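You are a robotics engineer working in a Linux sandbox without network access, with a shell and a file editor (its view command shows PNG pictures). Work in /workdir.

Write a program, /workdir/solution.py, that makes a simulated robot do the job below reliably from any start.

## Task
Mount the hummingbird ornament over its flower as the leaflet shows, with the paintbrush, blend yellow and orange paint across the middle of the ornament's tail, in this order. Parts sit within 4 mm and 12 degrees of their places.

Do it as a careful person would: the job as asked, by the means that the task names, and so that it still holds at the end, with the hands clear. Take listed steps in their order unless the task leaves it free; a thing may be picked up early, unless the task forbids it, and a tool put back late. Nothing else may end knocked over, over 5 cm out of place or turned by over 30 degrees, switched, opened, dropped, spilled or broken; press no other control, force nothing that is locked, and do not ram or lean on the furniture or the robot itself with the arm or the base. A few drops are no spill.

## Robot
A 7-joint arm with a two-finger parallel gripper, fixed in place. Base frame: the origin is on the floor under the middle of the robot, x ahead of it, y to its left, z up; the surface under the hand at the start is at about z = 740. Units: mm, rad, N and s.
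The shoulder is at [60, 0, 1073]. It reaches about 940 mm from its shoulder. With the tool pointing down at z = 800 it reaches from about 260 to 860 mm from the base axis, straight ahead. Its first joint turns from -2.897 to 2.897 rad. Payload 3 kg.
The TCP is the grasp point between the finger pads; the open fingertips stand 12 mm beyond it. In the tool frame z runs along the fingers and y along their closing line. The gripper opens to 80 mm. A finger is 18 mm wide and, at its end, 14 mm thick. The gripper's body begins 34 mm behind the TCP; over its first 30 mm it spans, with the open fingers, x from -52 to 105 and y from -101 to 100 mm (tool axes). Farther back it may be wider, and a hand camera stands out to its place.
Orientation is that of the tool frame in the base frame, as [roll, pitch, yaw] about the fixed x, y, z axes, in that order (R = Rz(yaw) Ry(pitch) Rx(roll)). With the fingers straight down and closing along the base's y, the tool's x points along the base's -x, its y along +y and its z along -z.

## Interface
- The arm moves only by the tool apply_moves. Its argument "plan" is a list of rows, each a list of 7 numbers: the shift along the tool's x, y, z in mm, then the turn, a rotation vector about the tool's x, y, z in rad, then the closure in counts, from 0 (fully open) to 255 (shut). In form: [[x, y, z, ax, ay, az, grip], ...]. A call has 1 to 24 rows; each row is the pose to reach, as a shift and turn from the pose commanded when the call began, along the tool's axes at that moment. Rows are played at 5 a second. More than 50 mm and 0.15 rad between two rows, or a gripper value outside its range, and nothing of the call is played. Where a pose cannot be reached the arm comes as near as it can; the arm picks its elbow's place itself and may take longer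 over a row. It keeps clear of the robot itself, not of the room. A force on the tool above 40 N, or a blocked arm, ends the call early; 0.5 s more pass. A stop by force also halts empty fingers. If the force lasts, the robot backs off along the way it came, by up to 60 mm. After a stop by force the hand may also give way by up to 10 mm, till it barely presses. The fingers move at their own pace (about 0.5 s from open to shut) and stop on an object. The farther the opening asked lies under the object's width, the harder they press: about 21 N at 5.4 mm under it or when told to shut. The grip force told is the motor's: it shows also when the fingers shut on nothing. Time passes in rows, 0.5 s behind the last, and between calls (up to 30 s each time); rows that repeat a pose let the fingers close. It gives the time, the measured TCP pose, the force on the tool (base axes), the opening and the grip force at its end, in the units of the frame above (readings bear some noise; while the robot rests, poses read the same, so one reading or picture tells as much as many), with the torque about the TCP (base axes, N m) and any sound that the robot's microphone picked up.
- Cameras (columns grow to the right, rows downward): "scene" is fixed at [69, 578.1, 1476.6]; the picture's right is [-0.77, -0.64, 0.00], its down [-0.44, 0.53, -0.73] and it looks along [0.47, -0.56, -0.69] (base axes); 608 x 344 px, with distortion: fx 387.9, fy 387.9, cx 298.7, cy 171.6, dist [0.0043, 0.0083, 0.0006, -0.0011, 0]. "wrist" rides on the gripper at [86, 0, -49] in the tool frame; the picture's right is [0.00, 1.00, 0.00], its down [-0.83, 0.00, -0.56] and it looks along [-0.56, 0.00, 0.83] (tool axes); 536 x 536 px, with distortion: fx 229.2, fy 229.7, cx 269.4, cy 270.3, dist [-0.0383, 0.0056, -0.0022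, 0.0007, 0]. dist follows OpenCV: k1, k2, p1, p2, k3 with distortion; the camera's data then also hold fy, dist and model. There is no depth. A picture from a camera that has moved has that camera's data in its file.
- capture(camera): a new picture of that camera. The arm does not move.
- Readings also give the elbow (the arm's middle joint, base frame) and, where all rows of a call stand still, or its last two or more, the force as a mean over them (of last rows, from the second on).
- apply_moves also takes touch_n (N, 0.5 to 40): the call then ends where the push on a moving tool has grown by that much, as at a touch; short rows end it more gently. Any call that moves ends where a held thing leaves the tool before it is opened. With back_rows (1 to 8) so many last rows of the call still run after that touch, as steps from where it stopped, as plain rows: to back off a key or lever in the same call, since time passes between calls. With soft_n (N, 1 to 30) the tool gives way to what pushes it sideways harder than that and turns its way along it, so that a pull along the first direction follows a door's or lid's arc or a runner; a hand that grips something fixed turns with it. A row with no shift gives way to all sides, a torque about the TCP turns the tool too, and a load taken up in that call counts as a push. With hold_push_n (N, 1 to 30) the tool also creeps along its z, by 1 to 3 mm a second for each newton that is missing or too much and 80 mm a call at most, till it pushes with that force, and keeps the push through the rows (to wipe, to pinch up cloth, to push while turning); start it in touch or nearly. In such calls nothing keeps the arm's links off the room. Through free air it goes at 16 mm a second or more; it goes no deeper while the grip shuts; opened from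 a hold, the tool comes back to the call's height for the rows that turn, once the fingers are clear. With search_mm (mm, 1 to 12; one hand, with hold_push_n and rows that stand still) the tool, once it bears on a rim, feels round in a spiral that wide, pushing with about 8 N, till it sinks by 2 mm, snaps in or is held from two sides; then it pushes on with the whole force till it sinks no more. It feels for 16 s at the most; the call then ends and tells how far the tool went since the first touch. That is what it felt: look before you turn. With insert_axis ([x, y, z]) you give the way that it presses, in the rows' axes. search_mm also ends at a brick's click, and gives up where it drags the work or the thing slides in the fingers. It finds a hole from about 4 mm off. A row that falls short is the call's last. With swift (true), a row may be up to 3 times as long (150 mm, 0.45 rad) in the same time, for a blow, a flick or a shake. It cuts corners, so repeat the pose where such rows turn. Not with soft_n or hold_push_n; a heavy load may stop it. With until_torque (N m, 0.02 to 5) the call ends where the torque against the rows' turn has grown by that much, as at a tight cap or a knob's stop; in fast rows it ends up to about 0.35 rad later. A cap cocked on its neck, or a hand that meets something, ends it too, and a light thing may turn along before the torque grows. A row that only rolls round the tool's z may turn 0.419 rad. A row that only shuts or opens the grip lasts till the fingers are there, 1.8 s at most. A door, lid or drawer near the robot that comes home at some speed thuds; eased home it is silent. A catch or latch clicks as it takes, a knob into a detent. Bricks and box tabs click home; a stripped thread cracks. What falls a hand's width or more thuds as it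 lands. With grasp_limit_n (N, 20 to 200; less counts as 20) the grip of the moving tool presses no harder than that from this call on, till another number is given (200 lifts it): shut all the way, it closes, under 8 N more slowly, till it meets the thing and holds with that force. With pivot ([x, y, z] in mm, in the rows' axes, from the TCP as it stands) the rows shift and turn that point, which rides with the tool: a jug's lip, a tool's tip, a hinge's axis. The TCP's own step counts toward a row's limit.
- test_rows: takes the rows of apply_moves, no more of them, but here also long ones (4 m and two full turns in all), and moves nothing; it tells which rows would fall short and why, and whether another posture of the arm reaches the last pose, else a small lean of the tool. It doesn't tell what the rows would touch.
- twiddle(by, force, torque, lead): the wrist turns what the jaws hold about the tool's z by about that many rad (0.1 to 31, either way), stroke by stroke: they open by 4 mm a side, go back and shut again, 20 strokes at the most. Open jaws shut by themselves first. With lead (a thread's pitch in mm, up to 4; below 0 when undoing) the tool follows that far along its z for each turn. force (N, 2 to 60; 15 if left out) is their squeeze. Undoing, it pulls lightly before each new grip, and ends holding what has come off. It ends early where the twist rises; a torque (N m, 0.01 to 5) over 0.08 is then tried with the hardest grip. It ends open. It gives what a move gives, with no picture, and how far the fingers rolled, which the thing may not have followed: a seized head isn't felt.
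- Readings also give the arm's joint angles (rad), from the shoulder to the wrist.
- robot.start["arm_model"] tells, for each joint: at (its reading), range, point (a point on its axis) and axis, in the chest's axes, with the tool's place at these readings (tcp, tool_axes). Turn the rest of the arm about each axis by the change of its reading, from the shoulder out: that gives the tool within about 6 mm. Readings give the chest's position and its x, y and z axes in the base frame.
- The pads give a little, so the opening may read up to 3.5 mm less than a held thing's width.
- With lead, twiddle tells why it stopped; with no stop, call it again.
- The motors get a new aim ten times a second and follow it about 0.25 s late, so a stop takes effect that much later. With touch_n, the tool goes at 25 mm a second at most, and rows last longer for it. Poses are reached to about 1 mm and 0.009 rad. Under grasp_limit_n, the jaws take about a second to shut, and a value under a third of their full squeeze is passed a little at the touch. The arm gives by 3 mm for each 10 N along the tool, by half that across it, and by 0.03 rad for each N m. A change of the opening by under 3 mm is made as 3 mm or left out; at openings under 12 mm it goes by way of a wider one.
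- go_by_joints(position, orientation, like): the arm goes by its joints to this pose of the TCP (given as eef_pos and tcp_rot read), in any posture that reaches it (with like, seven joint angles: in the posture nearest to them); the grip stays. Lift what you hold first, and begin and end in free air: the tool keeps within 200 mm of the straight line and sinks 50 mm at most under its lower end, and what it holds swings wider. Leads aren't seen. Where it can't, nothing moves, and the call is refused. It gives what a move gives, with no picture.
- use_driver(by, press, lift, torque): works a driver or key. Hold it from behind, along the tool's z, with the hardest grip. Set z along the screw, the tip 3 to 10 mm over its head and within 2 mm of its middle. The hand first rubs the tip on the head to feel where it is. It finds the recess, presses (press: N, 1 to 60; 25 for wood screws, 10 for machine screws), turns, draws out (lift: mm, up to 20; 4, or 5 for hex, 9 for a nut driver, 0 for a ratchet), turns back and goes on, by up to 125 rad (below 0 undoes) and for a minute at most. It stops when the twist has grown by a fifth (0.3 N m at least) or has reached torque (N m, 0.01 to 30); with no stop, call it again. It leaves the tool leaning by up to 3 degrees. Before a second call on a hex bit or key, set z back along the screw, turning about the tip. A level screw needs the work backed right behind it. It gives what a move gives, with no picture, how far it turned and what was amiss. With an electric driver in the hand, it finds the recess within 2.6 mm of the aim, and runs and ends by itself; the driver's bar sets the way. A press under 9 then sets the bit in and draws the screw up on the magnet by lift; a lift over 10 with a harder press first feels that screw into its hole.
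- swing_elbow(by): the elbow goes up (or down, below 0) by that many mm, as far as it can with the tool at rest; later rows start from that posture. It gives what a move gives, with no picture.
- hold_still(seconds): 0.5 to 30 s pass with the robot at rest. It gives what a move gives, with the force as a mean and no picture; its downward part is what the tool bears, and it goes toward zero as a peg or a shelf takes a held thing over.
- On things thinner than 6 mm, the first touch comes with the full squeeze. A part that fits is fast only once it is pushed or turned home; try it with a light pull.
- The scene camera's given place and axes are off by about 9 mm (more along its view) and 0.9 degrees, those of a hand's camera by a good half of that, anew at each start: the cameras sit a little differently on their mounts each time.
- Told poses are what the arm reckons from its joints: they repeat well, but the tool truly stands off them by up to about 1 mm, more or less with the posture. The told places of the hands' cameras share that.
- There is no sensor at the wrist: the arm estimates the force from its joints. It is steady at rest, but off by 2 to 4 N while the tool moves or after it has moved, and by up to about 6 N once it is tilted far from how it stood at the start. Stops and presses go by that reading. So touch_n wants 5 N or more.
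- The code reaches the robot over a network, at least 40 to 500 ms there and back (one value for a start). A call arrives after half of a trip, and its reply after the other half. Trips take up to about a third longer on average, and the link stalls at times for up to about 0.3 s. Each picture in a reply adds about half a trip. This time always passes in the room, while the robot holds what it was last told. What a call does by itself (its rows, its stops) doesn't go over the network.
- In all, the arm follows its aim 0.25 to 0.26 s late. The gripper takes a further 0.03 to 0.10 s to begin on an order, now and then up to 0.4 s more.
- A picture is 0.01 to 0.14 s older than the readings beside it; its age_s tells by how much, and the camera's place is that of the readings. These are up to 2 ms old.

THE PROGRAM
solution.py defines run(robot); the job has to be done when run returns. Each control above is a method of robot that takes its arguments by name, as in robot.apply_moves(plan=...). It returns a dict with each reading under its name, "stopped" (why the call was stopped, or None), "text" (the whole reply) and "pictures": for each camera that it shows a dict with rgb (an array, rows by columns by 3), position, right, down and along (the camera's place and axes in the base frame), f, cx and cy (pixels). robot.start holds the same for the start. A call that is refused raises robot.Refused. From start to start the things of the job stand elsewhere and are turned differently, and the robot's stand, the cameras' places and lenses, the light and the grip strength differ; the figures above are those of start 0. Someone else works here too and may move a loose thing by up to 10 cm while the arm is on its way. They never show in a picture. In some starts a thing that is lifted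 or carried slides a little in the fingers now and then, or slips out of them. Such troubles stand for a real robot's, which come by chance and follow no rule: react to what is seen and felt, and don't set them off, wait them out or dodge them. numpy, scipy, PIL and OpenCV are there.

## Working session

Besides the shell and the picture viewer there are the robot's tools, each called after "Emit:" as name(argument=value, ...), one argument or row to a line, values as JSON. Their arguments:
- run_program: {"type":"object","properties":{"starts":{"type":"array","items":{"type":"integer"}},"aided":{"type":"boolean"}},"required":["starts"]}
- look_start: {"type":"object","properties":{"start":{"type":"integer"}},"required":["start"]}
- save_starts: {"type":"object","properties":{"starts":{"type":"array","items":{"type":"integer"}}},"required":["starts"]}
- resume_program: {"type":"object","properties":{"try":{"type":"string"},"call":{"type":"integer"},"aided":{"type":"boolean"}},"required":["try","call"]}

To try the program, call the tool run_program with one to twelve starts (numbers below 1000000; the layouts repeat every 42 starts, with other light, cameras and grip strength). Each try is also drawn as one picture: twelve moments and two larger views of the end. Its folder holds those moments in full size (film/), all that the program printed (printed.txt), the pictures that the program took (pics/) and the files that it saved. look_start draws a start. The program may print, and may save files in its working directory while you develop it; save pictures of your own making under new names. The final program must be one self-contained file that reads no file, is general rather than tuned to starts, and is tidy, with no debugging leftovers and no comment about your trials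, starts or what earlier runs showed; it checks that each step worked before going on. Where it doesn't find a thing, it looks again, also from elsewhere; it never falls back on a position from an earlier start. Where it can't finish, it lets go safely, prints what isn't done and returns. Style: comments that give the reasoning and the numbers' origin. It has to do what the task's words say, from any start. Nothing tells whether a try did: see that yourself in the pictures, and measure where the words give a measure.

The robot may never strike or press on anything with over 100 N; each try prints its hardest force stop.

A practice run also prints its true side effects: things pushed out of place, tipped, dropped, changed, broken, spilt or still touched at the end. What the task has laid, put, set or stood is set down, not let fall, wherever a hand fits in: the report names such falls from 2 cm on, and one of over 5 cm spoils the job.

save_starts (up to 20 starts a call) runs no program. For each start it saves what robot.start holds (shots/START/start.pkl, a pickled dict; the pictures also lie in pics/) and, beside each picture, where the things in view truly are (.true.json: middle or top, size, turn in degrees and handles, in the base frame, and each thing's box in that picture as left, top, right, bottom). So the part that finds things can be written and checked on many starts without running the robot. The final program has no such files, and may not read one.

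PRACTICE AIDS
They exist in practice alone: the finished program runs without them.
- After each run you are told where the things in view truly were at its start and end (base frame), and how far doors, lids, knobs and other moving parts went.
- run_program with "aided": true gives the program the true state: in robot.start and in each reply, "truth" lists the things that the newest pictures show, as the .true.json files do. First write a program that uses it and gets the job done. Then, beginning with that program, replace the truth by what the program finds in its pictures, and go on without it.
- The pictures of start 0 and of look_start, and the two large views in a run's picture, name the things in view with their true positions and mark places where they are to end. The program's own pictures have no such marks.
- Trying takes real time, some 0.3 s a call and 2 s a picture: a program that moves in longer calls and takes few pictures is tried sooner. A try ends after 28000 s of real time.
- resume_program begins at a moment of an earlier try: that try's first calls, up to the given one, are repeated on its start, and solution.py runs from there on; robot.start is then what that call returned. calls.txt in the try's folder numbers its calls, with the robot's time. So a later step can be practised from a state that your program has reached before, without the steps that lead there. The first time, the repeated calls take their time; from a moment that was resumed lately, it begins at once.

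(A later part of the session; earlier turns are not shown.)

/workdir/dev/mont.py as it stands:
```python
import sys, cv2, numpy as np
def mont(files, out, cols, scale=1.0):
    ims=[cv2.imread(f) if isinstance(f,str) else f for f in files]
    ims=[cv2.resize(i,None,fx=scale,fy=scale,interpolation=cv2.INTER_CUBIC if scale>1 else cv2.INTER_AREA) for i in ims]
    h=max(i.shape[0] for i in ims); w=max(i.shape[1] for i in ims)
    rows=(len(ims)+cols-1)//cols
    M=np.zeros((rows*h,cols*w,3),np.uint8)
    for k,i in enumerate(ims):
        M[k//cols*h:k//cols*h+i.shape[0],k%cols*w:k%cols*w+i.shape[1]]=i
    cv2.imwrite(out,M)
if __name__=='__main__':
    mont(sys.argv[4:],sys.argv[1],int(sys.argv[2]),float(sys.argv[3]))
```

```bash
cd /workdir && cat src/50_colour.py src/60_arm.py
```

```text
# ---------------------------------------------------------------------------------------------
# Colours. A colour is (log red/green, log blue/green) less the same for the blue table top in
# that picture, which takes out exposure and colour cast. The class limits were read off
# pictures of the things.
# ---------------------------------------------------------------------------------------------

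def chroma(view):
    """Per pixel: redness, blueness and log brightness, each relative to the table's."""
    if "chroma" not in view.maps:
        red, green, blue = np.moveaxis(np.log(np.maximum(view.image, 0) + 6), 2, 0)
        colour = np.dstack([red - green, blue - green, green])
        if view.mount.table_colour is None:
            # The first picture looks straight at the table, which fills most of its middle.
            view.mount.table_colour = np.median(colour[100:320, 130:400], axis=(0, 1))
        reference = view.mount.table_colour
        table = (np.linalg.norm((colour - reference)[..., :2], axis=2) < 0.08) & (view.unhidden() > 0)
        if table.sum() > 5000:
            reference = np.median(colour[table], axis=0)
        view.maps["chroma"] = (colour - reference).astype(np.float32)
    return np.moveaxis(view.maps["chroma"], 2, 0)


def above(value, limit, softness=0.06):
    return np.clip((value - limit) / (2 * softness) + 0.5, 0, 1)


def near(a, b, centre, radius):
    return above(radius, np.hypot(a - centre[0], b - centre[1]), 0.3 * radius)


COLOURS = {
    "table": lambda a, b, v: near(a, 0.7 * b, (-0.01, 0), 0.09),
    "slate": lambda a, b, v: near(a, b, (0.14, -0.06), 0.07),
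    "dish": lambda a, b, v: near(a, b, (0.16, -0.17), 0.085),
    "paper": lambda a, b, v: near(a, b, (0.21, -0.16), 0.08) * above(v, -0.3, 0.3),
    "pine": lambda a, b, v: near(a, b, (0.36, -0.44), 0.13),
    "oak": lambda a, b, v: near(a, b, (0.54, -0.55), 0.13),
    "green": lambda a, b, v: above(-b, 0.42, 0.15) * above(0.05, a),
    "red": lambda a, b, v: above(a, 0.65, 0.2) * above(b, -0.55, 0.1),
    "blue": lambda a, b, v: above(b, 0.18, 0.08) * above(0.05, a),
    "yellow": lambda a, b, v: above(-b, 0.9, 0.15) * above(a, 0.2) * above(0.62, a),
    "orange": lambda a, b, v: above(-b, 0.7, 0.1) * above(a, 0.66),
    "warm": lambda a, b, v: above(a, 0.27) * above(-b, 0.27),
    "dark": lambda a, b, v: above(-v, 0.7, 0.25) * above(a, 0.12),
    "black": lambda a, b, v: above(-v, 0.9, 0.3),
    "thing": lambda a, b, v: above(np.hypot(a, 0.8 * b), 0.15, 0.06),
}


def colour_map(view, name):
    """How well each pixel fits a colour class, from 0 to 1."""
    if name not in view.maps:
        view.maps[name] = COLOURS[name](*chroma(view)).astype(np.float32)
    return view.maps[name]


class Evidence:
    """What some views show of the colour classes, less what known things account for."""

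    def __init__(self, views, known=()):
        self.views, self.known, self.maps = views, known, {}

    def of(self, view, name):
        if (view, name) not in self.maps:
            taken = np.zeros(view.rgb.shape[:2], np.uint8)
            for shape, T in self.known:
                colours = [patch[0] for patch in shape.patches]
                # Leaflet and bird show every colour.
                if name == "thing" or (name != "table" and (name in colours or shape in (LEAFLET, BIRD))):
                    taken |= view.silhouette(shape.pieces, T)
            taken = cv2.dilate(taken, np.ones((5, 5), np.uint8))
            self.maps[view, name] = colour_map(view, name) * (1 - np.float32(0.7) * taken)
        return self.maps[view, name]

    def at(self, name, points, views=None):
        """The mean fit to a colour class at these points; near views are sharper and count more."""
        total, weight = 0.0, 1e-3
        for view in self.views if views is None else views:
            pixels = view.project(points)
            share = sample(view.unhidden(), pixels) * (
                400 / np.linalg.norm(points - view.camera[:3, 3], axis=-1)) ** 3
            total, weight = total + share * sample(self.of(view, name), pixels), weight + share
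        return total / weight

    def best_views(self, point, radius, count=4):
        """The views that show most of the surroundings of a point, and show them largest."""
        around = point + rings((0, 0.4 * radius), (0, radius), sides=6)
        worth = [sample(view.unhidden(), view.project(around)).mean() ** 2
                 / np.linalg.norm(point - view.camera[:3, 3]) for view in self.views]
        return [self.views[k] for k in np.argsort(worth)[::-1][:count] if worth[k] > 0]

    def agreement(self, shape, poses, views=None):
        """For each pose, how well the shape's patches fit their colours; 1 at best."""
        poses = np.asarray(poses)
        total = sum(weight * self.at(name, points @ np.swapaxes(poses[..., :3, :3], -1, -2)
                                     + poses[..., None, :3, 3], views).mean(-1)
                    for name, points, weight in shape.patches)
        return total / sum(max(patch[2], 0) for patch in shape.patches)


# ---------------------------------------------------------------------------------------------
# Searching for things. Blobs of a thing's colour give places, a set of turns gives poses at
# each place, random steps improve the best of those, and the edges settle the rest.
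# ---------------------------------------------------------------------------------------------

RANDOM = np.random.default_rng(0)
FLAT = np.array([1, 1, 0, 0, 0, 1.0])       # the freedoms of a thing that slides on the table
FREE = np.ones(6)
YAWS = np.array([turn(k * 10 * DEG * Z) for k in range(36)])
ALL_TURNS = np.array([pose(rotation=R) for R in Rotation.random(3000, random_state=0).as_matrix()])


def blobs(evidence, shape, centre, reach, height, allowed, count):
    """The places within reach of a centre where most of the shape's main colour is seen."""
    cell = 4.0 if shape.radius < 150 else 12.0
    axis = np.arange(-reach, reach + 1, cell)
    points = grid(centre[0] + axis, centre[1] + axis, height)
    inside = allowed(points) & (np.linalg.norm(points[:, :2] - centre[:2], axis=1) <= reach)
    seen = np.zeros(len(points), np.float32)
    seen[inside] = evidence.at(shape.patches[0][0], points[inside]) ** 2
    seen = cv2.GaussianBlur(seen.reshape(len(axis), -1), (0, 0), 0.35 * shape.radius / cell).ravel() * inside
    places = []
    while len(places) < count and seen.max() > 0.02:
        places.append(points[seen.argmax()])
        seen[np.linalg.norm(points - places[-1], axis=1) < 0.6 * shape.radius] = 0
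    return places


def improve(score, poses, middle, spread, axes=np.eye(3)):
    """Lets each pose climb to a better score by random steps of shrinking size.

    spread is the first step's size along and about the axes, which pass through middle."""
    poses = np.array(poses)
    best, rows = score(poses), np.arange(len(poses))
    for scale in np.geomspace(1, 0.08, 10):
        steps = RANDOM.normal(size=(len(poses), 40, 6)) * spread * scale
        turns = Rotation.from_rotvec(steps[..., 3:].reshape(-1, 3) @ axes.T).as_matrix()
        tried = np.repeat(poses[:, None], 40, 1)
        centres = tried[..., :3, :3] @ middle + tried[..., :3, 3] + steps[..., :3] @ axes.T
        tried[..., :3, :3] = turns.reshape(len(poses), 40, 3, 3) @ tried[..., :3, :3]
        tried[..., :3, 3] = centres - tried[..., :3, :3] @ middle
        scores = score(tried)
        winner = scores.argmax(1)
        better = scores[rows, winner] > best
        poses[better], best[better] = tried[rows, winner][better], scores[rows, winner][better]
    return poses, best


def settle(evidence, shape, T, freedom, views=None, reaches=(5, 4, 3, 2, 2)):
    """Fits a pose to the edges. Returns it with its quality: the mean of the colours' agreement
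    and the edges' support."""
    views = evidence.best_views(apply(T, shape.middle), shape.radius) if views is None else views
    T, support = fit(views, shape, T, freedom * (4, 4, 4, 0.1, 0.1, 0.1), pose(apply(T, shape.middle)),
                     evidence.known, reaches)
    return T, (support + float(evidence.agreement(shape, T, views))) / 2


def search(evidence, shape, places, stance=None):
    """The best pose at one of the places and its quality. stance is a pose whose tilt and height
    are kept; without one the thing may lie any way."""
    middle, found = shape.patches[0][1].mean(0), []
    freedom, kept = (FREE, 20) if stance is None else (FLAT, 4)
    for place in places:
        views = evidence.best_views(place, shape.radius)
        if not views:
            continue
        poses = ALL_TURNS.copy() if stance is None else YAWS @ stance
        poses[:, :3, 3] += (place - poses[:, :3, :3] @ middle - poses[:, :3, 3]) * freedom[:3]

        def score(poses):
            return evidence.agreement(shape, poses, views)

        starts = []
        for k in np.argsort(-score(poses)):
            if all(np.trace(poses[k, :3, :3].T @ T[:3, :3]) < 1 + 2 * math.cos(0.5) for T in starts):
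                starts.append(poses[k])
                if len(starts) == kept:
                    break
        spread = freedom * np.repeat([0.15 * shape.radius, 0.15], 3)
        found += [(value, T, views) for T, value in zip(*improve(score, starts, middle, spread))]
    found.sort(key=lambda entry: -entry[0])
    settled = [settle(evidence, shape, T, freedom, views) for value, T, views in found[:kept + 2]
               if value > 0.8 * found[0][0]]
    return max(settled, key=lambda entry: entry[1], default=(None, 0.0))


def survey_targets(evidence):
    """Places for overview pictures, (point, azimuth, tilt), over table that the views show.

    There has to be table to either side of the hand too, as a wall may stand at its edge."""
    patch = grid(range(-150, 51, 20), range(-30, 31, 20), 0)
    targets = []
    for radius, tilt, azimuths in [(450, 10 * DEG, range(-90, 91, 30)), (760, 25 * DEG, range(-100, 101, 20))]:
        for azimuth in np.array(azimuths) * DEG:
            place = shift(SHOULDER[0], 0, TABLE) @ turn(azimuth * Z) @ shift(radius)
            if all(evidence.at("table", apply(place, patch + side * Y)).mean() > 0.25 for side in (-130, 130)):
                targets.append((place[:3, 3], azimuth, tilt))
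    return targets


def table_outline(evidence):
    """The corners of the table top: the convex hull of the largest stretch of its colour."""
    axis = np.arange(-1300, 1301, 10.0)
    points = grid(axis, axis, TABLE)
    mask = (evidence.at("table", points) > 0.7).reshape(len(axis), -1).astype(np.uint8)
    mask = cv2.morphologyEx(mask, cv2.MORPH_OPEN, np.ones((3, 3), np.uint8))
    _, labels, stats, _ = cv2.connectedComponentsWithStats(mask)
    top = points[labels.ravel() == 1 + stats[1:, cv2.CC_STAT_AREA].argmax(), :2]
    return ConvexHull(top)


# ---------------------------------------------------------------------------------------------
# The arm
# ---------------------------------------------------------------------------------------------

class Arm:
    """Moves are given as poses in the base frame and sent as rows from the measured pose."""

    def __init__(self, robot):
        self.robot = robot
        self.reading = robot.start
        self.closure = 0
        self.mount_samples = []
        self.mount = Mount(inverse(self.pose) @ told_camera(robot.start["pictures"]["wrist"]))

    @property
    def pose(self):
        return pose(self.reading["eef_pos"], Rotation.from_euler("xyz", self.reading["tcp_rot"]).as_matrix())

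    @property
    def joints(self):
        return np.array(self.reading["joint angles"], float)

    @property
    def gap(self):
        return float(self.reading["finger_gap"])

    @property
    def force(self):
        return np.array(self.reading["contact_force"], float)

    def play(self, poses, origin=None, **options):
        """Plays the poses, one a row. False if a touch, a force or the arm's reach ended it.

        origin is the present pose where a picture has told it better than the readings do."""
        for first in range(0, len(poses), 24):
            here = inverse(self.pose if origin is None else origin if first == 0 else poses[first - 1])
            rows = [[*map(float, (here @ T)[:3, 3]), *map(float, rotvec(here @ T)), self.closure]
                    for T in poses[first:first + 24]]
            self.reading = self.robot.apply_moves(plan=rows, **options)
            if self.reading["stopped"] or "out of reach" in self.reading["text"]:
                return False
        return True

    def slide(self, goal, step=20.0, origin=None, **options):
        return self.play(line(self.pose if origin is None else origin, goal, step), origin, **options)

    def set_gap(self, gap, **options):
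        self.closure = int(round(255 * (1 - min(max(gap, 0), 80) / 80)))
        self.play([self.pose], **options)

    def go(self, goal, room):
        route = find_route(self.pose, self.joints, goal, room)
        if route is None:
            raise Setback("no free way for the arm")
        if not self.play(route):
            raise Setback("the arm was stopped on its way")
        self.keep_elbow_up(room)

    def keep_elbow_up(self, room):
        """The arm's own choice of elbow drifts; bring it back to the posture planned with."""
        found = posture(self.pose)
        if found is not None and np.linalg.norm(found[1] - self.reading["elbow"]) > 70 and room(self.pose) > 15:
            try:
                self.reading = self.robot.go_by_joints(
                    position=self.reading["eef_pos"], orientation=self.reading["tcp_rot"],
                    like=found[0].tolist())
            except self.robot.Refused:
                pass

    def look(self):
        picture = self.robot.capture(camera="wrist")["pictures"]["wrist"]
        if not self.mount.calibrated:
            # eef_pos is noisy by some tenths of a mm, so the told mount is averaged.
            self.mount_samples.append(inverse(self.pose) @ told_camera(picture))
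            samples = np.array(self.mount_samples)
            self.mount.told = pose(samples[:, :3, 3].mean(0),
                                   Rotation.from_matrix(samples[:, :3, :3]).mean().as_matrix())
        return View(picture, self.mount, self.gap)

    def aimed_at(self, target, distance, azimuth, tilt):
        """The tool pose whose camera sees the target along a line tilted towards the azimuth."""
        T = turn(azimuth * Z) @ turn((math.acos(self.mount.told[2, 2]) - tilt) * Y) @ DOWN
        T[:3, 3] = np.asarray(target) - apply(T @ self.mount.told, (0, 0, distance))
        return T

    def effort(self, T):
        """A cost for going to a pose: joint travel, and nearness to the ends of the ranges."""
        q = posture(T)[0]
        return 0.15 * np.abs(q - self.joints).max() + strain(q)


def strain(q):
    """Grows from zero as a posture nears a joint's end, the stretched elbow or a straight wrist."""
    margin = np.minimum(q - JOINT_LOW, JOINT_HIGH - q)
    return float(np.sum(np.maximum(0, 1 - margin / 0.35) ** 2) + 0.2 * max(0.0, abs(q[4]) - 0.8))
```

```bash
cd /workdir && cat src/70_scene.py src/72_grasps.py src/75_job.py
```

```text
# ---------------------------------------------------------------------------------------------
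# Where things are
# ---------------------------------------------------------------------------------------------

# In the order in which they are looked for: what is found no longer misleads the later ones.
SHAPES = {"leaflet": LEAFLET, "plinth": PLINTH, "block": BLOCK, "post": POST, "stem": STEM,
          "dish": DISH, "rest": REST, "brush": BRUSH, "flower": FLOWER, "lower leaf": LEAF,
          "upper leaf": LEAF, "bird": BIRD}
ALWAYS_FLAT = ("leaflet", "plinth", "block", "dish", "rest")
GOOD = 0.62         # quality: true poses reach 0.7 to 1, false ones stay under 0.55


def upright(T):
    return T[2, 2] > math.cos(6 * DEG)


class Scene:
    def __init__(self, fixed_camera):
        self.poses = {}
        self.mounted = []       # the parts that ride on the plinth
        self.table = None
        self.fixtures = balls((*fixed_camera, 70))

    def known(self, *but):
        return [(SHAPES[name], T) for name, T in self.poses.items() if name not in but]

    def cloud(self, *but):
        return np.vstack([self.fixtures] + [apply(T, shape.cloud) for shape, T in self.known(*but)])

    def middle(self, name):
        return apply(self.poses[name], SHAPES[name].middle)

    def note(self, name, T):
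        if name == "brush":
            # It is round, so the roll about its length is chosen with its y level.
            T = pose(T[:3, 3], frame(T[:3, 3], T[:3, 0], np.cross(Z, T[:3, 0]))[:3, [2, 1, 0]] * (1, 1, -1))
        if name == "plinth":
            for part in self.mounted:
                self.poses[part] = T @ inverse(self.poses[name]) @ self.poses[part]
        self.poses[name] = T

    def on_table(self, points, margin=10):
        return (points[:, :2] @ self.table.equations[:, :2].T + self.table.equations[:, 2]).max(1) < -margin

    def ground(self, place):
        """The height of what a thing at this place would lie on."""
        tops = [T[2, 3] + SHAPES[name].corners[:, 2].max() for name, T in self.poses.items()
                if name in ("plinth", "block")
                and (np.abs(apply(inverse(T), place))[:2] < SHAPES[name].corners.max(0)[:2]).all()]
        return max(tops, default=TABLE)

    def seek(self, name, views, centre=SHOULDER, reach=1150):
        """Searches the views for a thing within reach of a centre; returns pose and quality."""
        shape, evidence = SHAPES[name], Evidence(views, self.known(name))
        height = TABLE + (60 if name == "leaflet" else min(shape.middle[2], 15) + 3)
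        places = blobs(evidence, shape, centre, reach, height, self.on_table, 6 if name == "leaflet" else 4)
        stance = self.poses.get(name, shift(z=TABLE + (5 if name == "brush" else 0)))
        T, quality = search(evidence, shape, places, stance)
        # How a thing is tilted only shows in several views of a calibrated camera.
        may_lie = name == "bird" or (name not in ALWAYS_FLAT and views[0].mount.calibrated)
        if may_lie and len(views) > 1 and quality < 0.82:
            places = [place + (self.ground(place) - TABLE) * Z for place in places[:2]]
            other, other_quality = search(evidence, shape, places)
            if other_quality > quality + 0.04:
                return other, other_quality
        return T, quality

    def chart(self, views):
        """Finds all things in the overview pictures, well enough to keep clear of them."""
        self.table = table_outline(Evidence(views))
        self.poses = {}
        for name in SHAPES:
            if name in self.poses:
                continue
            T, quality = self.seek(name, views)
            # Until the camera is calibrated, the edges of several views do not quite meet.
            if quality > GOOD - 0.15:
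                self.note(name, T)
                if name == "block":
                    self.stock_block(Evidence(views))

    def stock_block(self, evidence):
        """The block is the same both ways round, but for the post and the stem in it."""
        slots = {"post": POST_IN_BLOCK, "stem": STEM_IN_BLOCK}
        ways = [self.poses["block"] @ turn(angle * Z) for angle in (0, math.pi)]
        T = max(ways, key=lambda T: sum(evidence.agreement(SHAPES[n], T @ slots[n]) for n in slots))
        self.poses["block"] = T
        for name, slot in slots.items():
            if evidence.agreement(SHAPES[name], T @ slot) > 0.15:
                self.poses[name] = T @ slot

    def add_wall(self):
        """Takes the table's edge behind the leaflet for a wall."""
        back = self.poses["leaflet"][:3, 1]
        corners = cv2.boxPoints(cv2.minAreaRect(self.table.points[self.table.vertices].astype(np.float32)))
        k = np.argmax((corners + np.roll(corners, -1, 0)) @ back[:2])
        edge = np.linspace(corners[k], corners[(k + 1) % 4], 70)
        wall = [np.c_[edge, np.full(len(edge), z)] for z in np.arange(TABLE, 1300, 25)]
        self.fixtures = np.vstack([self.fixtures] + wall)

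    def watch(self, view, hiding=()):
        """Follows things that someone has moved: those that this view shows to be gone."""
        evidence = Evidence([view])
        for name, T in list(self.poses.items()):
            shape = SHAPES[name]
            points = apply(T, shape.patches[0][1])
            if name in self.mounted + ["leaflet"] or np.linalg.norm(points[0] - view.camera[:3, 3]) > 450:
                continue
            visible = sample(view.unhidden(), view.project(points)) > 0.99
            for other, other_pose in self.known(name) + list(hiding):
                visible &= ~other.hides(other_pose, view.camera[:3, 3], points)
            if visible.mean() > 0.6 and evidence.at(shape.patches[0][0], points[visible]).mean() < 0.5:
                found, quality = self.seek(name, [view], self.middle(name), 130)
                if quality > GOOD + 0.1:
                    self.note(name, found)


# ---------------------------------------------------------------------------------------------
# How each part may be held, and where it goes
# ---------------------------------------------------------------------------------------------

Grasp = collections.namedtuple("Grasp", "tool width opening cost")      # tool: in the part's frame


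def grasps_at(shape, centre, closing, width, cost=0.0, depths=(0, 4)):
    """All ways to pinch a shape at one spot: from all round the closing line, with the camera
    on either side, and with the spot some depths out from the TCP towards the fingertips."""
    found = []
    opening = max(width + 10, 18)
    start = np.cross(closing, X if abs(unit(closing)[0]) < 0.7 else Y)
    for side, roll, depth in itertools.product((1, -1), range(0, 360, 10), depths):
        tool = frame(centre, start, side * np.asarray(closing)) @ turn(roll * DEG * Y) @ shift(z=-depth)
        points = apply(inverse(tool), shape.cloud)
        if box_distance(HAND_BOXES, points) > 3 and box_distance(finger_boxes(width + 5), points) > 0.2:
            found.append(Grasp(tool, width, opening, cost + 0.04 * depth))
    return found


def wing_grasps(wing, cost):
    points = np.array(wing)[:, :3]
    normal = np.linalg.svd(points - points.mean(0))[2][2]
    # Near the root, where the wing is broad and the bird's weight has little lever.
    spots = [(1 - out) * points[[1, 6]].mean(0) + out * points[[3, 4, 5]].mean(0) for out in (0.35, 0.55)]
    return [g for k, spot in enumerate(spots) for g in grasps_at(BIRD, spot, normal, 3, cost + 0.1 * k)]


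@functools.cache
def grasps_of(shape):
    level = [np.array([math.cos(a), math.sin(a), 0]) for a in np.arange(8) * math.pi / 8]
    if shape is POST:
        return [g for d in (X, Y) for z, cost in [(78, 0), (62, 0.2)]
                for g in grasps_at(shape, z * Z, d, 14, cost, (0, 5))]
    if shape is STEM:
        return [g for d in (X, Y) for z in (8, 60) for g in grasps_at(shape, z * Z, d, 8, 0, (0, 5))]
    if shape is LEAF:
        return grasps_at(shape, 8 * Z, Y, 20, 0, (5.5, 7.5, 9.5))
    if shape is FLOWER:
        return ([g for d in level[1::2] for g in grasps_at(shape, 27 * Z, d, 44, 0, (0, 3))]
                + [g for d in level for g in grasps_at(shape, 6 * Z, d, 22, 0.5, (6,))])
    if shape is BIRD:
        return (wing_grasps(RIGHT_WING, 0) + wing_grasps(LEFT_WING, 0)
                + grasps_at(shape, (20, 0, 31), Y, 19, 0.3, (3, 6)))
    return [g for x in (10, -5, -25) for g in grasps_at(shape, x * X, Y, 10, abs(x - 10) / 60, (8, 9.5))]


# holder: what it goes into or onto. place: its seat in the holder's frame, as the leaflet shows.
# travel: how far it slides from the first contact to the seat. turns: what leaves it the same.
Seat = collections.namedtuple("Seat", "holder place travel turns")
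HOLE_DEPTH, FLOWER_SOCKET, POST_SOCKET = 16.0, 10.0, 12.0
QUARTERS = [turn(k * 90 * DEG * Z) for k in range(4)]
END_OVER_END = shift(z=STEM_LENGTH) @ turn(math.pi * X)
SEATS = {
    "post": Seat("plinth", shift(*POST_HOLE, PLINTH_TOP - HOLE_DEPTH), HOLE_DEPTH, QUARTERS),
    "stem": Seat("plinth", shift(*STEM_HOLE, PLINTH_TOP - HOLE_DEPTH), HOLE_DEPTH,
                 QUARTERS + [T @ END_OVER_END for T in QUARTERS]),
    "lower leaf": Seat("stem", shift(z=HOLE_DEPTH), STEM_LENGTH - HOLE_DEPTH, [np.eye(4)]),
    "upper leaf": Seat("stem", shift(z=HOLE_DEPTH + LEAF_HEIGHT), STEM_LENGTH - HOLE_DEPTH - LEAF_HEIGHT,
                       [turn(-90 * DEG * Z)]),
    "flower": Seat("stem", shift(z=STEM_LENGTH - FLOWER_SOCKET), FLOWER_SOCKET,
                   [turn(k * 45 * DEG * Z) for k in range(8)]),
    "bird": Seat("post", shift(z=POST_LENGTH - POST_SOCKET), POST_SOCKET, [np.eye(4)]),
}
APPROACH = 45.0     # the hand comes in, and leaves, along its fingers over this length
GRIP_FORCE = 25.0
HOVER = 12.0        # from this high the camera sees under the part to the mouth of its seat


def pose_cost(T, grasp, points):
    """The cost of gripping or letting go at this tool pose; inf if the hand cannot."""
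    fingers = finger_boxes(grasp.opening)
    if T[2, 2] > 0.1 or height_of(fingers, T) < 0.7 or height_of(HAND_BOXES, T) < 4:
        return math.inf
    least, worst = math.inf, 0.0
    for back, needed in [(0, 1.5), (15, 1.5), (30, 1.5), (APPROACH, 4)]:
        there = T @ shift(z=-back)
        room = clearance(there, grasp.opening, points, table_under_fingers=False)
        if room < needed:
            return math.inf
        least, worst = min(least, room), max(worst, strain(posture(there)[0]))
    if posture(shift(z=60) @ T) is None:
        return math.inf
    return worst + 0.5 * math.acos(-T[2, 2]) ** 2 + 0.08 * max(0.0, 8 - least)


# ---------------------------------------------------------------------------------------------
# Looking, taking and putting down
# ---------------------------------------------------------------------------------------------

class Handler:
    def __init__(self, robot):
        self.arm = Arm(robot)
        self.scene = Scene(robot.start["pictures"]["scene"]["position"])
        self.held = self.grasp = self.grip = None       # grip: the held thing's pose in the tool frame

    def room(self):
        points, gap = self.scene.cloud(), self.arm.gap
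        load = (SHAPES[self.held], self.grip) if self.held else None
        return lambda T: clearance(T, gap, points, load)

    def go(self, T):
        self.arm.go(T, self.room())

    def look(self):
        view = self.arm.look()
        if view.mount.calibrated:
            self.scene.watch(view, self.load(view))
        return view

    def load(self, view):
        return [(SHAPES[self.held], view.tool @ self.grip)] if self.held else []

    def look_at(self, target, distance=170, tilt=10, side=0):
        """A picture from as near to the given distance and angles (degrees) as the arm gets."""
        outward, options = heading(target - SHOULDER), []
        for a, t, extra in itertools.product(range(-180, 180, 15), range(0, 80, 10), (0, 40, 90, 160)):
            T = self.arm.aimed_at(target, distance + extra, outward + a * DEG, t * DEG)
            found = posture(T)
            if found is not None:
                cost = abs(wrap((a - side) * DEG)) + abs(t - tilt) / 40 + extra / 80 + strain(found[0])
                options.append((cost, T))
        room = self.room()
        for _, T in sorted(options, key=lambda option: option[0]):
            if room(T) > 22 and find_route(self.arm.pose, self.arm.joints, T, room):
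                self.go(T)
                return self.look()
        raise Setback("no place to look from")

    def overview(self):
        """Pictures of the whole table, taken from high above all things."""
        azimuth = heading(self.arm.pose[:3, 3] - SHOULDER)
        first = apply(shift(SHOULDER[0], 0, TABLE) @ turn(azimuth * Z), 470 * X)
        self.go(self.arm.aimed_at(first, 480, azimuth, 10 * DEG))
        views, visited = [self.arm.look()], [first]
        while True:
            targets = [target for target in survey_targets(Evidence(views))
                       if np.linalg.norm(visited - target[0], axis=1).min() > 60]
            if not targets:
                return views
            place, azimuth, tilt = min(targets, key=lambda t: np.linalg.norm(t[0] - visited[-1]))
            visited.append(place)
            T = self.arm.aimed_at(place, 420, azimuth, tilt)
            if self.room()(T) > 30:
                self.go(T)
                views.append(self.arm.look())

    def get_bearings(self):
        """Charts the table, calibrates the hand camera on the plinth, and charts it again."""
        scene, views = self.scene, self.overview()
        scene.chart(views)
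        for name in ("leaflet", "plinth"):
            if name not in scene.poses:
                raise Setback(f"the {name} is not to be seen")
        scene.add_wall()
        close = [self.look_at(scene.middle("plinth") + 10 * Z, *angles) for angles in [
            (220, 20, -60), (150, 10, -90), (150, 45, 0), (150, 10, 90), (160, 40, 60)]]
        T = scene.poses["plinth"]
        wide = [view for view in views
                if sample(view.unhidden(), view.project(apply(T, PLINTH.corners))).min() > 0.9]
        # From far to near, since the camera's error shifts the nearest pictures most.
        T, _ = calibrate(wide + close[:1], PLINTH, T)
        T, support = calibrate(wide + close, PLINTH, T)
        if support < 0.7:
            raise Setback("the hand camera could not be calibrated")
        self.arm.mount.calibrated = True
        scene.chart(views + close)

    def find(self, name, near=None):
        """Gets a thing's pose from close pictures: at its last place, then all over the table."""
        scene, shape = self.scene, SHAPES[name]
        near = scene.middle(name) if name in scene.poses else near
        for _ in range(3):
            views = []
            for tilt, side in [] if near is None else [(15, 0), (40, 60), (40, -60)]:
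                views.append(self.look_at(near, 175, tilt, side))
                T, quality = self.refit(name, views)
                if quality < 0.8:
                    T, quality = max((T, quality), scene.seek(name, views, near, 200), key=lambda e: e[1])
                if quality > GOOD:
                    near = apply(T, shape.middle)
                    # One picture does for a thing that stands; the others have to be triangulated.
                    if len(views) == 3 or (quality > 0.75 and (len(views) == 2 or self.stands(name, T))):
                        scene.note(name, T)
                        return
            T, quality = scene.seek(name, self.overview())
            near = apply(T, shape.middle) if quality > GOOD - 0.15 else None
        raise Setback(f"the {name} is not to be found")

    def stands(self, name, T):
        return name in ALWAYS_FLAT or (name not in ("bird", "brush") and upright(T) and T[2, 3] < TABLE + 7)

    def refit(self, name, views):
        """Refines a known pose; one view cannot tell height and tilt, so it leaves them."""
        T = self.scene.poses.get(name)
        if T is None:
            return None, 0.0
        freedom = FLAT if len(views) == 1 or self.stands(name, T) else FREE
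        return settle(Evidence(views, self.scene.known(name)), SHAPES[name], T, freedom, views)

    def choose_grasp(self, name, use_cost):
        """The cheapest grasp for taking a thing and using it, and how it is to be used.

        use_cost(grasp) gives (cost, use). Returns None if no grasp does for both."""
        T, points = self.scene.poses[name], self.scene.cloud(name)
        options = [(grasp.cost + pose_cost(T @ grasp.tool, grasp, points), grasp)
                   for grasp in grasps_of(SHAPES[name])]
        best, choice = math.inf, None
        for cost, grasp in sorted(options, key=lambda option: option[0]):
            if cost >= best:
                break
            more, use = use_cost(grasp)
            if cost + more < best:
                best, choice = cost + more, (grasp, use)
        return choice

    def take(self, name, grasp):
        arm, scene = self.arm, self.scene
        planned = scene.poses[name]
        arm.set_gap(grasp.opening)
        self.go(planned @ grasp.tool @ shift(z=-APPROACH))
        view = self.look()
        T, quality = self.refit(name, [view])
        distance, angle = difference(T, planned)
        if quality < GOOD or distance > 8 or angle > 12 * DEG:
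            raise Setback(f"the {name} is not where it was")
        scene.note(name, T)
        goal = scene.poses[name] @ grasp.tool
        way = line(view.tool, goal @ shift(z=-30), 8) + line(goal @ shift(z=-30), goal, 3)
        arm.play(way, view.tool, touch_n=8)
        if difference(arm.pose, goal)[0] > 3:
            arm.slide(arm.pose @ shift(z=-30))
            raise Setback(f"the fingers met something on their way to the {name}")
        # Closing centres the part between the pads and lines it up with them; the rest of the
        # arm's error stays in the grip.
        error = inverse(goal) @ arm.look().tool
        arm.set_gap(0, grasp_limit_n=GRIP_FORCE)
        self.grip = inverse(grasp.tool @ shift(error[0, 3], 0, error[2, 3]) @ turn(rotvec(error)[1] * Y))
        self.held, self.grasp = name, grasp
        del scene.poses[name]
        if abs(arm.gap - grasp.width + 1.5) > 5:
            self.let_go()
            raise Setback(f"the fingers did not close on the {name}")
        start = arm.pose
        lifted = arm.play(line(start, shift(z=20) @ start, 3) + line(shift(z=20) @ start, shift(z=42) @ start, 8))
        if not lifted:
            raise Setback(f"the {name} did not come up")
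        self.check_grip(self.look())

    def check_grip(self, view):
        """Fits the held thing's pose in the hand. It may have slid along the pads or turned
        between them, while its other freedoms are small."""
        shape, evidence = SHAPES[self.held], Evidence([view])
        tool = view.tool
        before = tool @ self.grip
        tight = np.array([0.7, 0.3, 0.7, 0.012, 0.02, 0.012]) * (3 if self.held == "bird" else 1)
        loose = np.maximum(tight, (6, 0, 6, 0, 0.25, 0))

        def rated(T, spread):
            T, support = fit([view], shape, T, spread, tool, reaches=(6, 4, 3, 2, 2))
            return T, (support + self.seen_share(evidence, T)) / 2

        T, quality = rated(before, tight)
        if quality < 0.85:
            def score(poses):
                moved = np.linalg.norm(poses[..., :3, :3] @ shape.middle + poses[..., :3, 3]
                                       - apply(before, shape.middle), axis=-1)
                return evidence.agreement(shape, poses) - 0.003 * moved

            found, _ = improve(score, [before] * 6, apply(inverse(before), tool[:3, 3]), loose, tool[:3, :3])
            other, other_quality = max((rated(start, loose / 2) for start in [before, *found]), key=lambda e: e[1])
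            if other_quality > quality + 0.05:
                T, quality = other, other_quality
        if quality < GOOD - 0.1:
            raise Setback(f"the {self.held} is not as it should be in the fingers")
        self.grip = inverse(tool) @ T

    def seen_share(self, evidence, T):
        """How much of the held thing has its colour, counting only what the fingers leave in view."""
        view, (colour, points, _) = evidence.views[0], SHAPES[self.held].patches[0]
        points = apply(T, points)
        visible = sample(view.unhidden(), view.project(points)) > 0.99
        return float(evidence.at(colour, points[visible]).mean()) if visible.sum() > 2 else 0.0

    def let_go(self):
        """Opens the fingers and draws the hand back along them."""
        arm = self.arm
        self.scene.note(self.held, arm.pose @ self.grip)
        self.held = None
        arm.set_gap(self.grasp.opening)
        start = arm.pose
        arm.play(line(start, start @ shift(z=-20), 4) + line(start @ shift(z=-20), start @ shift(z=-APPROACH), 9))
```

```bash
cd /workdir && cat src/80_mount.py src/90_run.py dev/trace.py dev/ld.py dev/v3.py
```

```text
# ---------------------------------------------------------------------------------------------
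# Mounting the parts
# ---------------------------------------------------------------------------------------------

class Assembler(Handler):
    def seat_pose(self, name):
        seat = SEATS[name]
        return self.scene.poses[seat.holder] @ seat.place

    def seat_cost(self, name, grasp, turns, points):
        """The cost of mounting with a grasp, and how: (turn, height of release over the seat)."""
        best = (math.inf, None)
        seat = SEATS[name]
        for way in turns:
            T = self.seat_pose(name) @ way @ grasp.tool
            if clearance(shift(z=seat.travel + HOVER + 10) @ T, grasp.width, points) < 3:
                continue
            # The palm may meet the stem before a leaf is down; the leaf then slides the rest.
            for early in (0, 4, 8) if SHAPES[name] is LEAF else (0,):
                cost = pose_cost(shift(z=early) @ T, grasp, points) + 0.06 * early
                if cost < best[0]:
                    best = (cost, (way, early))
        return best

    def sight_holder(self, name, view):
        """Updates plinth and holder from the picture that also shows the held part, so that the
        camera's remaining error is the same for both."""
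        scene, holder = self.scene, SEATS[name].holder
        evidence = Evidence([view], scene.known("plinth") + self.load(view))
        T, support = fit([view], PLINTH, scene.poses["plinth"], (3, 3, 0, 0, 0, 0.05),
                         hidden_by=evidence.known, reaches=(8, 5, 3, 2, 2))
        if support < 0.5:
            raise Setback("the plinth is not where it was")
        scene.note("plinth", T)
        if holder != "plinth":
            # Post and stem have 1 mm of play in their holes, and may lean within it.
            scene.poses[holder], support = fit(
                [view], SHAPES[holder], scene.poses[holder], (0.4, 0.4, 0, 0.015, 0.015, 0.03),
                hidden_by=scene.known(holder) + self.load(view), reaches=(5, 3, 2, 2))
        return support

    def align(self, name, way):
        """Brings the held part over the mouth of its seat; returns the last view."""
        for _ in range(4):
            view = self.look()
            self.check_grip(view)
            self.sight_holder(name, view)
            goal = self.tool_at(name, way, SEATS[name].travel + HOVER)
            distance, angle = difference(view.tool @ self.grip, goal @ self.grip)
            if distance < 1.0 and angle < 1.5 * DEG:
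                break
            self.arm.slide(goal, 4, view.tool)
        return view

    def tool_at(self, name, way, height):
        return self.seat_pose(name) @ shift(z=height) @ way @ inverse(self.grip)

    def height_over_seat(self, name, way):
        return apply(inverse(self.seat_pose(name)), (self.arm.pose @ self.grip @ inverse(way))[:3, 3])[2]

    def insert(self, name, way, early):
        arm, travel = self.arm, SEATS[name].travel
        self.go(self.tool_at(name, way, travel + HOVER + 10))
        view = self.align(name, way)
        stops = [view.tool] + [self.tool_at(name, way, h) for h in (travel + 7, travel + 2, travel - 6)]
        # Slowly past the mouth: at 1 mm a row, the arm's lag adds only some 4 N to a touch.
        entered = arm.play([T for a, b, step in zip(stops, stops[1:], (2, 2, 1)) for T in line(a, b, step)],
                           view.tool, touch_n=6)
        if not entered and self.height_over_seat(name, way) > travel - 3:
            down = -arm.pose[:3, :3].T @ self.seat_pose(name)[:3, 2]
            arm.play([arm.pose] * 3, hold_push_n=8, search_mm=4, insert_axis=down.tolist())
        left = self.height_over_seat(name, way)
        if left > travel - 3:
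            arm.slide(shift(z=HOVER) @ arm.pose, 4)
            raise Setback(f"the {name} did not find its seat")
        axis = self.seat_pose(name)[:3, 2]
        arm.slide(shift(*(-(left - (early or -3)) * axis)) @ arm.pose, 1.5, touch_n=7)
        self.let_go()

    def mount(self, name):
        scene = self.scene
        self.find(name)
        points = scene.cloud(name)
        choice = self.choose_grasp(name, lambda grasp: self.seat_cost(name, grasp, SEATS[name].turns, points))
        if choice is None:
            raise Setback(f"no way to hold the {name}")
        grasp, (way, early) = choice
        self.take(name, grasp)
        self.insert(name, way, early)
        scene.poses[name] = self.seat_pose(name) @ (way if name not in ("post", "stem") else np.eye(4))
        scene.mounted.append(name)


def run(robot):
    job = Assembler(robot)
    job.get_bearings()
    for name in SEATS:
        for _ in range(3):
            try:
                job.mount(name)
                break
            except Setback as why:
                print(why)
                if job.held:
                    return
    job.look_at(job.scene.middle("plinth") + 60 * Z, 200, 50)

import pickle,time
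LOG=[]; TAG=['survey']; T0=time.time()
np.set_printoptions(precision=2,suppress=True,linewidth=170)
TN={'leaflet':'leaflet','plinth':'slate plinth','block':'drying block','post':'oak post','stem':'flower stem','dish':'paint dish','rest':'brush rest','brush':'paintbrush','flower':'clay flower','lower leaf':'clay leaf','upper leaf':'clay leaf','bird':'hummingbird ornament'}
JOB=[None]
def f6(T): return f"{T[:3,3].round(2).tolist()} {(rotvec(T)/DEG).round(1).tolist()}"
class Spy:
    def __init__(s,r): s.r=r; s.n=0; s.start=r.start; s.Refused=r.Refused
    def __getattr__(s,k):
        f=getattr(s.r,k)
        def g(**kw):
            s.n+=1; r=f(**kw)
            if k=='capture':
                j=JOB[0]
                if kw['camera']=='wrist': LOG.append(dict(tag=TAG[0],n=s.n,pic=r['pictures']['wrist'],last={k:x for k,x in j.arm.reading.items() if k not in('pictures','truth')},truth=r.get('truth'),poses=dict(j.scene.poses),held=j.held,grip=j.grip,error=j.arm.mount.error.copy(),told=j.arm.mount.told.copy(),mounted=list(j.scene.mounted)))
            else:
                o={a:b for a,b in kw.items() if a not in('plan','position','orientation','like','insert_axis')}
                if o or r['stopped'] or 'out of reach' in r['text'] or k!='apply_moves':
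                    print(f"    #{s.n} {k if k!='apply_moves' else len(kw['plan'])} {o} -> z{r['eef_pos'][2]:.1f} gap{r['finger_gap']} F{r['contact_force']} {str(r['stopped'])[:90] if r['stopped'] else ''}"+(' OUT OF REACH' if 'out of reach' in r['text'] else '')+(' | '+r['text'].split('\n')[0][:260] if 'search_mm' in kw else ''))
            return r
        return g
def wrapm(cls,name,before=None,after=None):
    f=getattr(cls,name)
    def g(self,*a,**k):
        x=before(self,*a,**k) if before else None
        r=f(self,*a,**k)
        if after: after(self,r,x,*a,**k)
        return r
    setattr(cls,name,g)
def terr(name,T):
    ts=[t for t in (LOG[-1]['truth'] or []) if t['name']==TN[name]]
    if not ts: return ''
    c=apply(T,SHAPES[name].middle); t=min(ts,key=lambda t:np.linalg.norm(c-t['centre']))
    return f"truth d{(c-t['centre']).round(1).tolist()} yaw{t['yaw']} tilt{t['tilt']} z{t['foot_top_z']}"
def tag(t): TAG[0]=t
wrapm(Handler,'__init__',after=lambda s,r,x,rob: JOB.__setitem__(0,s))
wrapm(Handler,'overview',before=lambda s: tag('survey'),after=lambda s,r,x: tag('plinth'))
wrapm(Handler,'get_bearings',after=lambda s,r,x: print('bearings',len(LOG),'cam',f6(s.arm.mount.error),'missing',[n for n in SHAPES if n not in s.scene.poses]))
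wrapm(Handler,'find',before=lambda s,n,*a: tag('find '+n),after=lambda s,r,x,n,*a: print(f'found {n} p{len(LOG)-1}',s.scene.middle(n).round(0).tolist(),f'tilt {math.acos(min(1,s.scene.poses[n][2,2]))/DEG:.0f}',terr(n,s.scene.poses[n])))
wrapm(Handler,'take',before=lambda s,n,g: (tag('take '+n),print(f'  take {n} #{s.arm.robot.n} at',g.tool[:3,3].round(1).tolist(),'z',g.tool[:3,2].round(2).tolist(),'y',g.tool[:3,1].round(2).tolist())))
wrapm(Handler,'check_grip',before=lambda s,v: s.grip,after=lambda s,r,x,v: print(f'    grip p{len(LOG)-1}',f6(s.grip@inverse(x)),terr(s.held,v.tool@s.grip)))
wrapm(Assembler,'insert',before=lambda s,n,w,e: (tag('insert '+n),print(f'  insert {n} #{s.arm.robot.n} early {e}')))
wrapm(Assembler,'sight_holder',before=lambda s,n,v: s.scene.poses[SEATS[n].holder],after=lambda s,r,x,n,v: print(f'    holder {r:.2f}',f6(inverse(x)@s.scene.poses[SEATS[n].holder])))
wrapm(Assembler,'height_over_seat',after=lambda s,r,x,n,w: print(f'    over seat {r:.1f}'))
wrapm(Handler,'let_go',before=lambda s: print(f'    let go #{s.arm.robot.n}',(s.arm.pose@s.grip)[:3,3].round(1).tolist()))
wrapm(Scene,'watch',before=lambda s,*a: dict(s.poses),after=lambda s,r,x,*a: [print('    WATCH moved',n,round(difference(x[n],s.poses[n])[0])) for n in x if x[n] is not s.poses[n]])
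_run=run
def run(robot):
    try: _run(Spy(robot))
    finally:
        pickle.dump(LOG,open('log.pkl','wb')); print('pictures',len(LOG),'real',round(time.time()-T0),'robot',JOB[0].arm.reading['time_s'])
import sys,pickle,glob,re,time,json
sys.path.insert(0,'/workdir/dev')
from mont import mont
for f in sorted(glob.glob('/workdir/src/[1-8]*.py')): exec(compile(open(f).read(),f,'exec'))
np.set_printoptions(precision=2,suppress=True,linewidth=170)
def tcp(last): return pose(last['eef_pos'],Rotation.from_euler('xyz',last['tcp_rot']).as_matrix())
def loadlog(path):
    L=pickle.load(open(path+'/log.pkl','rb'))
    m=Mount(pose((86,0,-49),Rotation.from_euler('xyz',[-34.2,0,90],degrees=True).as_matrix()))
    V=[]
    for l in L:
        v=View(l['pic'],m,l['last']['finger_gap']); v.tag=l['tag']; v.truth=l.get('truth'); v.last=l['last']; V.append(v)
    return V
def truthof(V,name):
    for v in V:
        for t in v.truth or []:
            if t['name']==name: return t
def tpose(t): return shift(t['centre'][0],t['centre'][1],t['foot_top_z'][0])@turn(t['yaw']*DEG*Z)
def draw(v,items,c=None,r=90,s=3,txt=''):
    if c is None: c=v.project(apply(items[0][1],items[0][0].middle))
    x0,y0=int(c[0]-r),int(c[1]-r)
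    im=cv2.warpAffine(np.ascontiguousarray(v.rgb[...,::-1]),np.float32([[s,0,-x0*s],[0,s,-y0*s]]),(int(2*r*s),)*2,flags=cv2.INTER_CUBIC)
    for k,(sh,T) in enumerate(items):
        p,n=outline(v,sh,T,spacing=2.5)
        for u in v.project(apply(T,p)): cv2.circle(im,(int(round((u[0]-x0)*s*8)),int(round((u[1]-y0)*s*8))),6,[(255,0,255),(0,255,255),(255,255,0),(0,0,255)][k%4],-1,cv2.LINE_AA,3)
    im=np.ascontiguousarray(im[::-1,::-1]); cv2.putText(im,txt,(4,16),0,0.5,(0,0,255),1,cv2.LINE_AA)
    return im
def calrun(run,verbose=True):
    V=loadlog('runs/'+run); m=V[0].mount
    S=np.array([inverse(tcp(v.last))@v.told for v in V]); m.told=pose(S[:,:3,3].mean(0),Rotation.from_matrix(S[:,:3,:3]).mean().as_matrix())
    T0=tpose(truthof(V,'slate plinth'))
    P=[v for v in V if v.tag=='plinth']+[v for v in V if v.tag=='survey' and (sample(v.unhidden(),v.project(apply(T0,PLINTH.corners)))>0.9).all()]
    T,s=calibrate(P,PLINTH,T0); m.calibrated=True
    if verbose: print(run,len(P),round(s,2),m.error[:3,3],rotvec(m.error)/DEG,(inverse(T0)@T)[:3,3],rotvec(inverse(T0)@T)/DEG)
    return V
def shapefit(make,p0,groups,spread,reaches=(5,4,4,3,3,2,2,2),prior=3.0,pervw=0.3):
    """make(p)->(pieces,marks); groups: list of [views,T]"""
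    p=np.array(p0,float); NP=len(p); spread=np.array(spread,float)
    def flat(p):
        pc,mk=make(p); return [np.asarray(a,float) for a in list(pc)+list(mk)],len(pc)
    allv=[(v,g) for g,(vs,_) in enumerate(groups) for v in vs]; Ts=[T for _,T in groups]; E=np.zeros((len(allv),3))
    for reach in reaches:
        base,npc=flat(p); D=[flat(p+1e-3*e)[0] for e in np.eye(NP)]
        MS=[np.concatenate([b[:,:,None]]+[((d[k]-b)/1e-3)[:,:,None] for d in D],2) for k,b in enumerate(base)]
        n=NP+6*len(groups)+3*len(allv); H=np.zeros((n,n)); gr=np.zeros(n); R=[]
        for k,(v,g) in enumerate(allv):
            T=shift(*E[k])@Ts[g]
            rims=[rim(v.project(apply(T,m[:,:,0])),m.reshape(len(m),-1),1.5) for m in MS]
            own=np.concatenate([np.full(len(r[0]),j) for j,r in enumerate(rims)]); M=np.vstack([r[0] for r in rims]).reshape(-1,3,NP+1); N=np.vstack([r[1] for r in rims])
            px=v.project(apply(T,M[:,:,0])); o=px+1.5*N; keep=sample(v.unhidden(),px)>0.99
            for j,(_,_,(s,f)) in enumerate(rims[:npc]): keep&=(own==j)|(own>=npc)|((o@s.T-f).max(1)>0)
            M,N,px=M[keep],N[keep],px[keep]; off,ok=find_edges(v,px,N,reach); M,N,px,off=M[ok],N[ok],px[ok],off[ok]
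            P=M[:,:,0]; J3=np.stack([((v.project(apply(T,P+1e-3*e))-px)*N).sum(1)/1e-3 for e in np.eye(3)],1)
            J=np.zeros((len(P),n)); J[:,:NP]=np.einsum('ni,nij->nj',J3,M[:,:,1:]); J[:,NP+6*g:NP+6*g+6]=np.c_[J3,np.cross(P,J3)]
            o=NP+6*len(groups)+3*k; J[:,o:o+3]=J3@T[:3,:3].T
            w=1/(1+(off/(0.25*reach))**2); H+=(J.T*w)@J; gr+=(J.T*w)@off; R.append(off)
        pr=np.r_[np.full(NP,1/prior**2),np.tile(1/np.maximum(spread,1e-5)**2,len(groups)),np.full(3*len(allv),1/pervw**2*4)]
        cur=np.r_[p-p0,np.zeros(6*len(groups)),E.ravel()]
        d=np.linalg.solve(H+np.diag(pr),gr-pr*cur); p+=d[:NP]
        for g in range(len(groups)): Ts[g]=Ts[g]@twist(d[NP+6*g:])
        E+=d[NP+6*len(groups):].reshape(-1,3); R=np.concatenate(R)
    print('resid',round(np.median(abs(R)),2),round((abs(R)<1).mean(),2),'p',np.round(p,1).tolist())
    sh=Shape(*make(p)); return p,sh,Ts,[(v,shift(*E[k])@Ts[g]) for k,(v,g) in enumerate(allv)]
exec(open('/workdir/dev/ld.py').read())
# v3 run idx,idx,... [radius scale cols]: logged pictures with the overlay of what the program believed just after each
def load2(run):
    L=pickle.load(open('runs/'+run+'/log.pkl','rb')); V=[]
    for k,l in enumerate(L):
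        n=L[min(k+1,len(L)-1)]; m=Mount(L[-1]['told']); m.error=L[-1]['error']; m.calibrated=True; m.table_colour=V[0].mount.table_colour if V else None
        v=View(l['pic'],m,l['last']['finger_gap']); v.tag=l['tag']; v.truth=l.get('truth'); v.last=l['last']; v.l=l; v.n=n
        if not V: chroma(v)
        V.append(v)
    return V
if __name__=='__main__':
    V=load2(sys.argv[1]); ims=[]; r=int(sys.argv[3]) if len(sys.argv)>3 else 200; s=float(sys.argv[4]) if len(sys.argv)>4 else 1.2
    for k in sys.argv[2].split(','):
        raw=k.endswith('r'); k=int(k.rstrip('r')); v=V[k]
        n=v.n if v.n['held']==v.l['held'] else v.l
        items=[(SHAPES[a],T) for a,T in n['poses'].items() if a!='leaflet' and apply(inverse(v.camera),T[:3,3])[2]>30]
        if n['held']: items=[(SHAPES[n['held']],v.tool@n['grip'])]+items
        ims.append(draw(v,[] if raw else items,c=(268,int(sys.argv[6]) if len(sys.argv)>6 else 300),r=r,s=s,txt=f'{k} {v.tag}'))
    mont(ims,'dev/a.png',int(sys.argv[5]) if len(sys.argv)>5 else 3,1)
```

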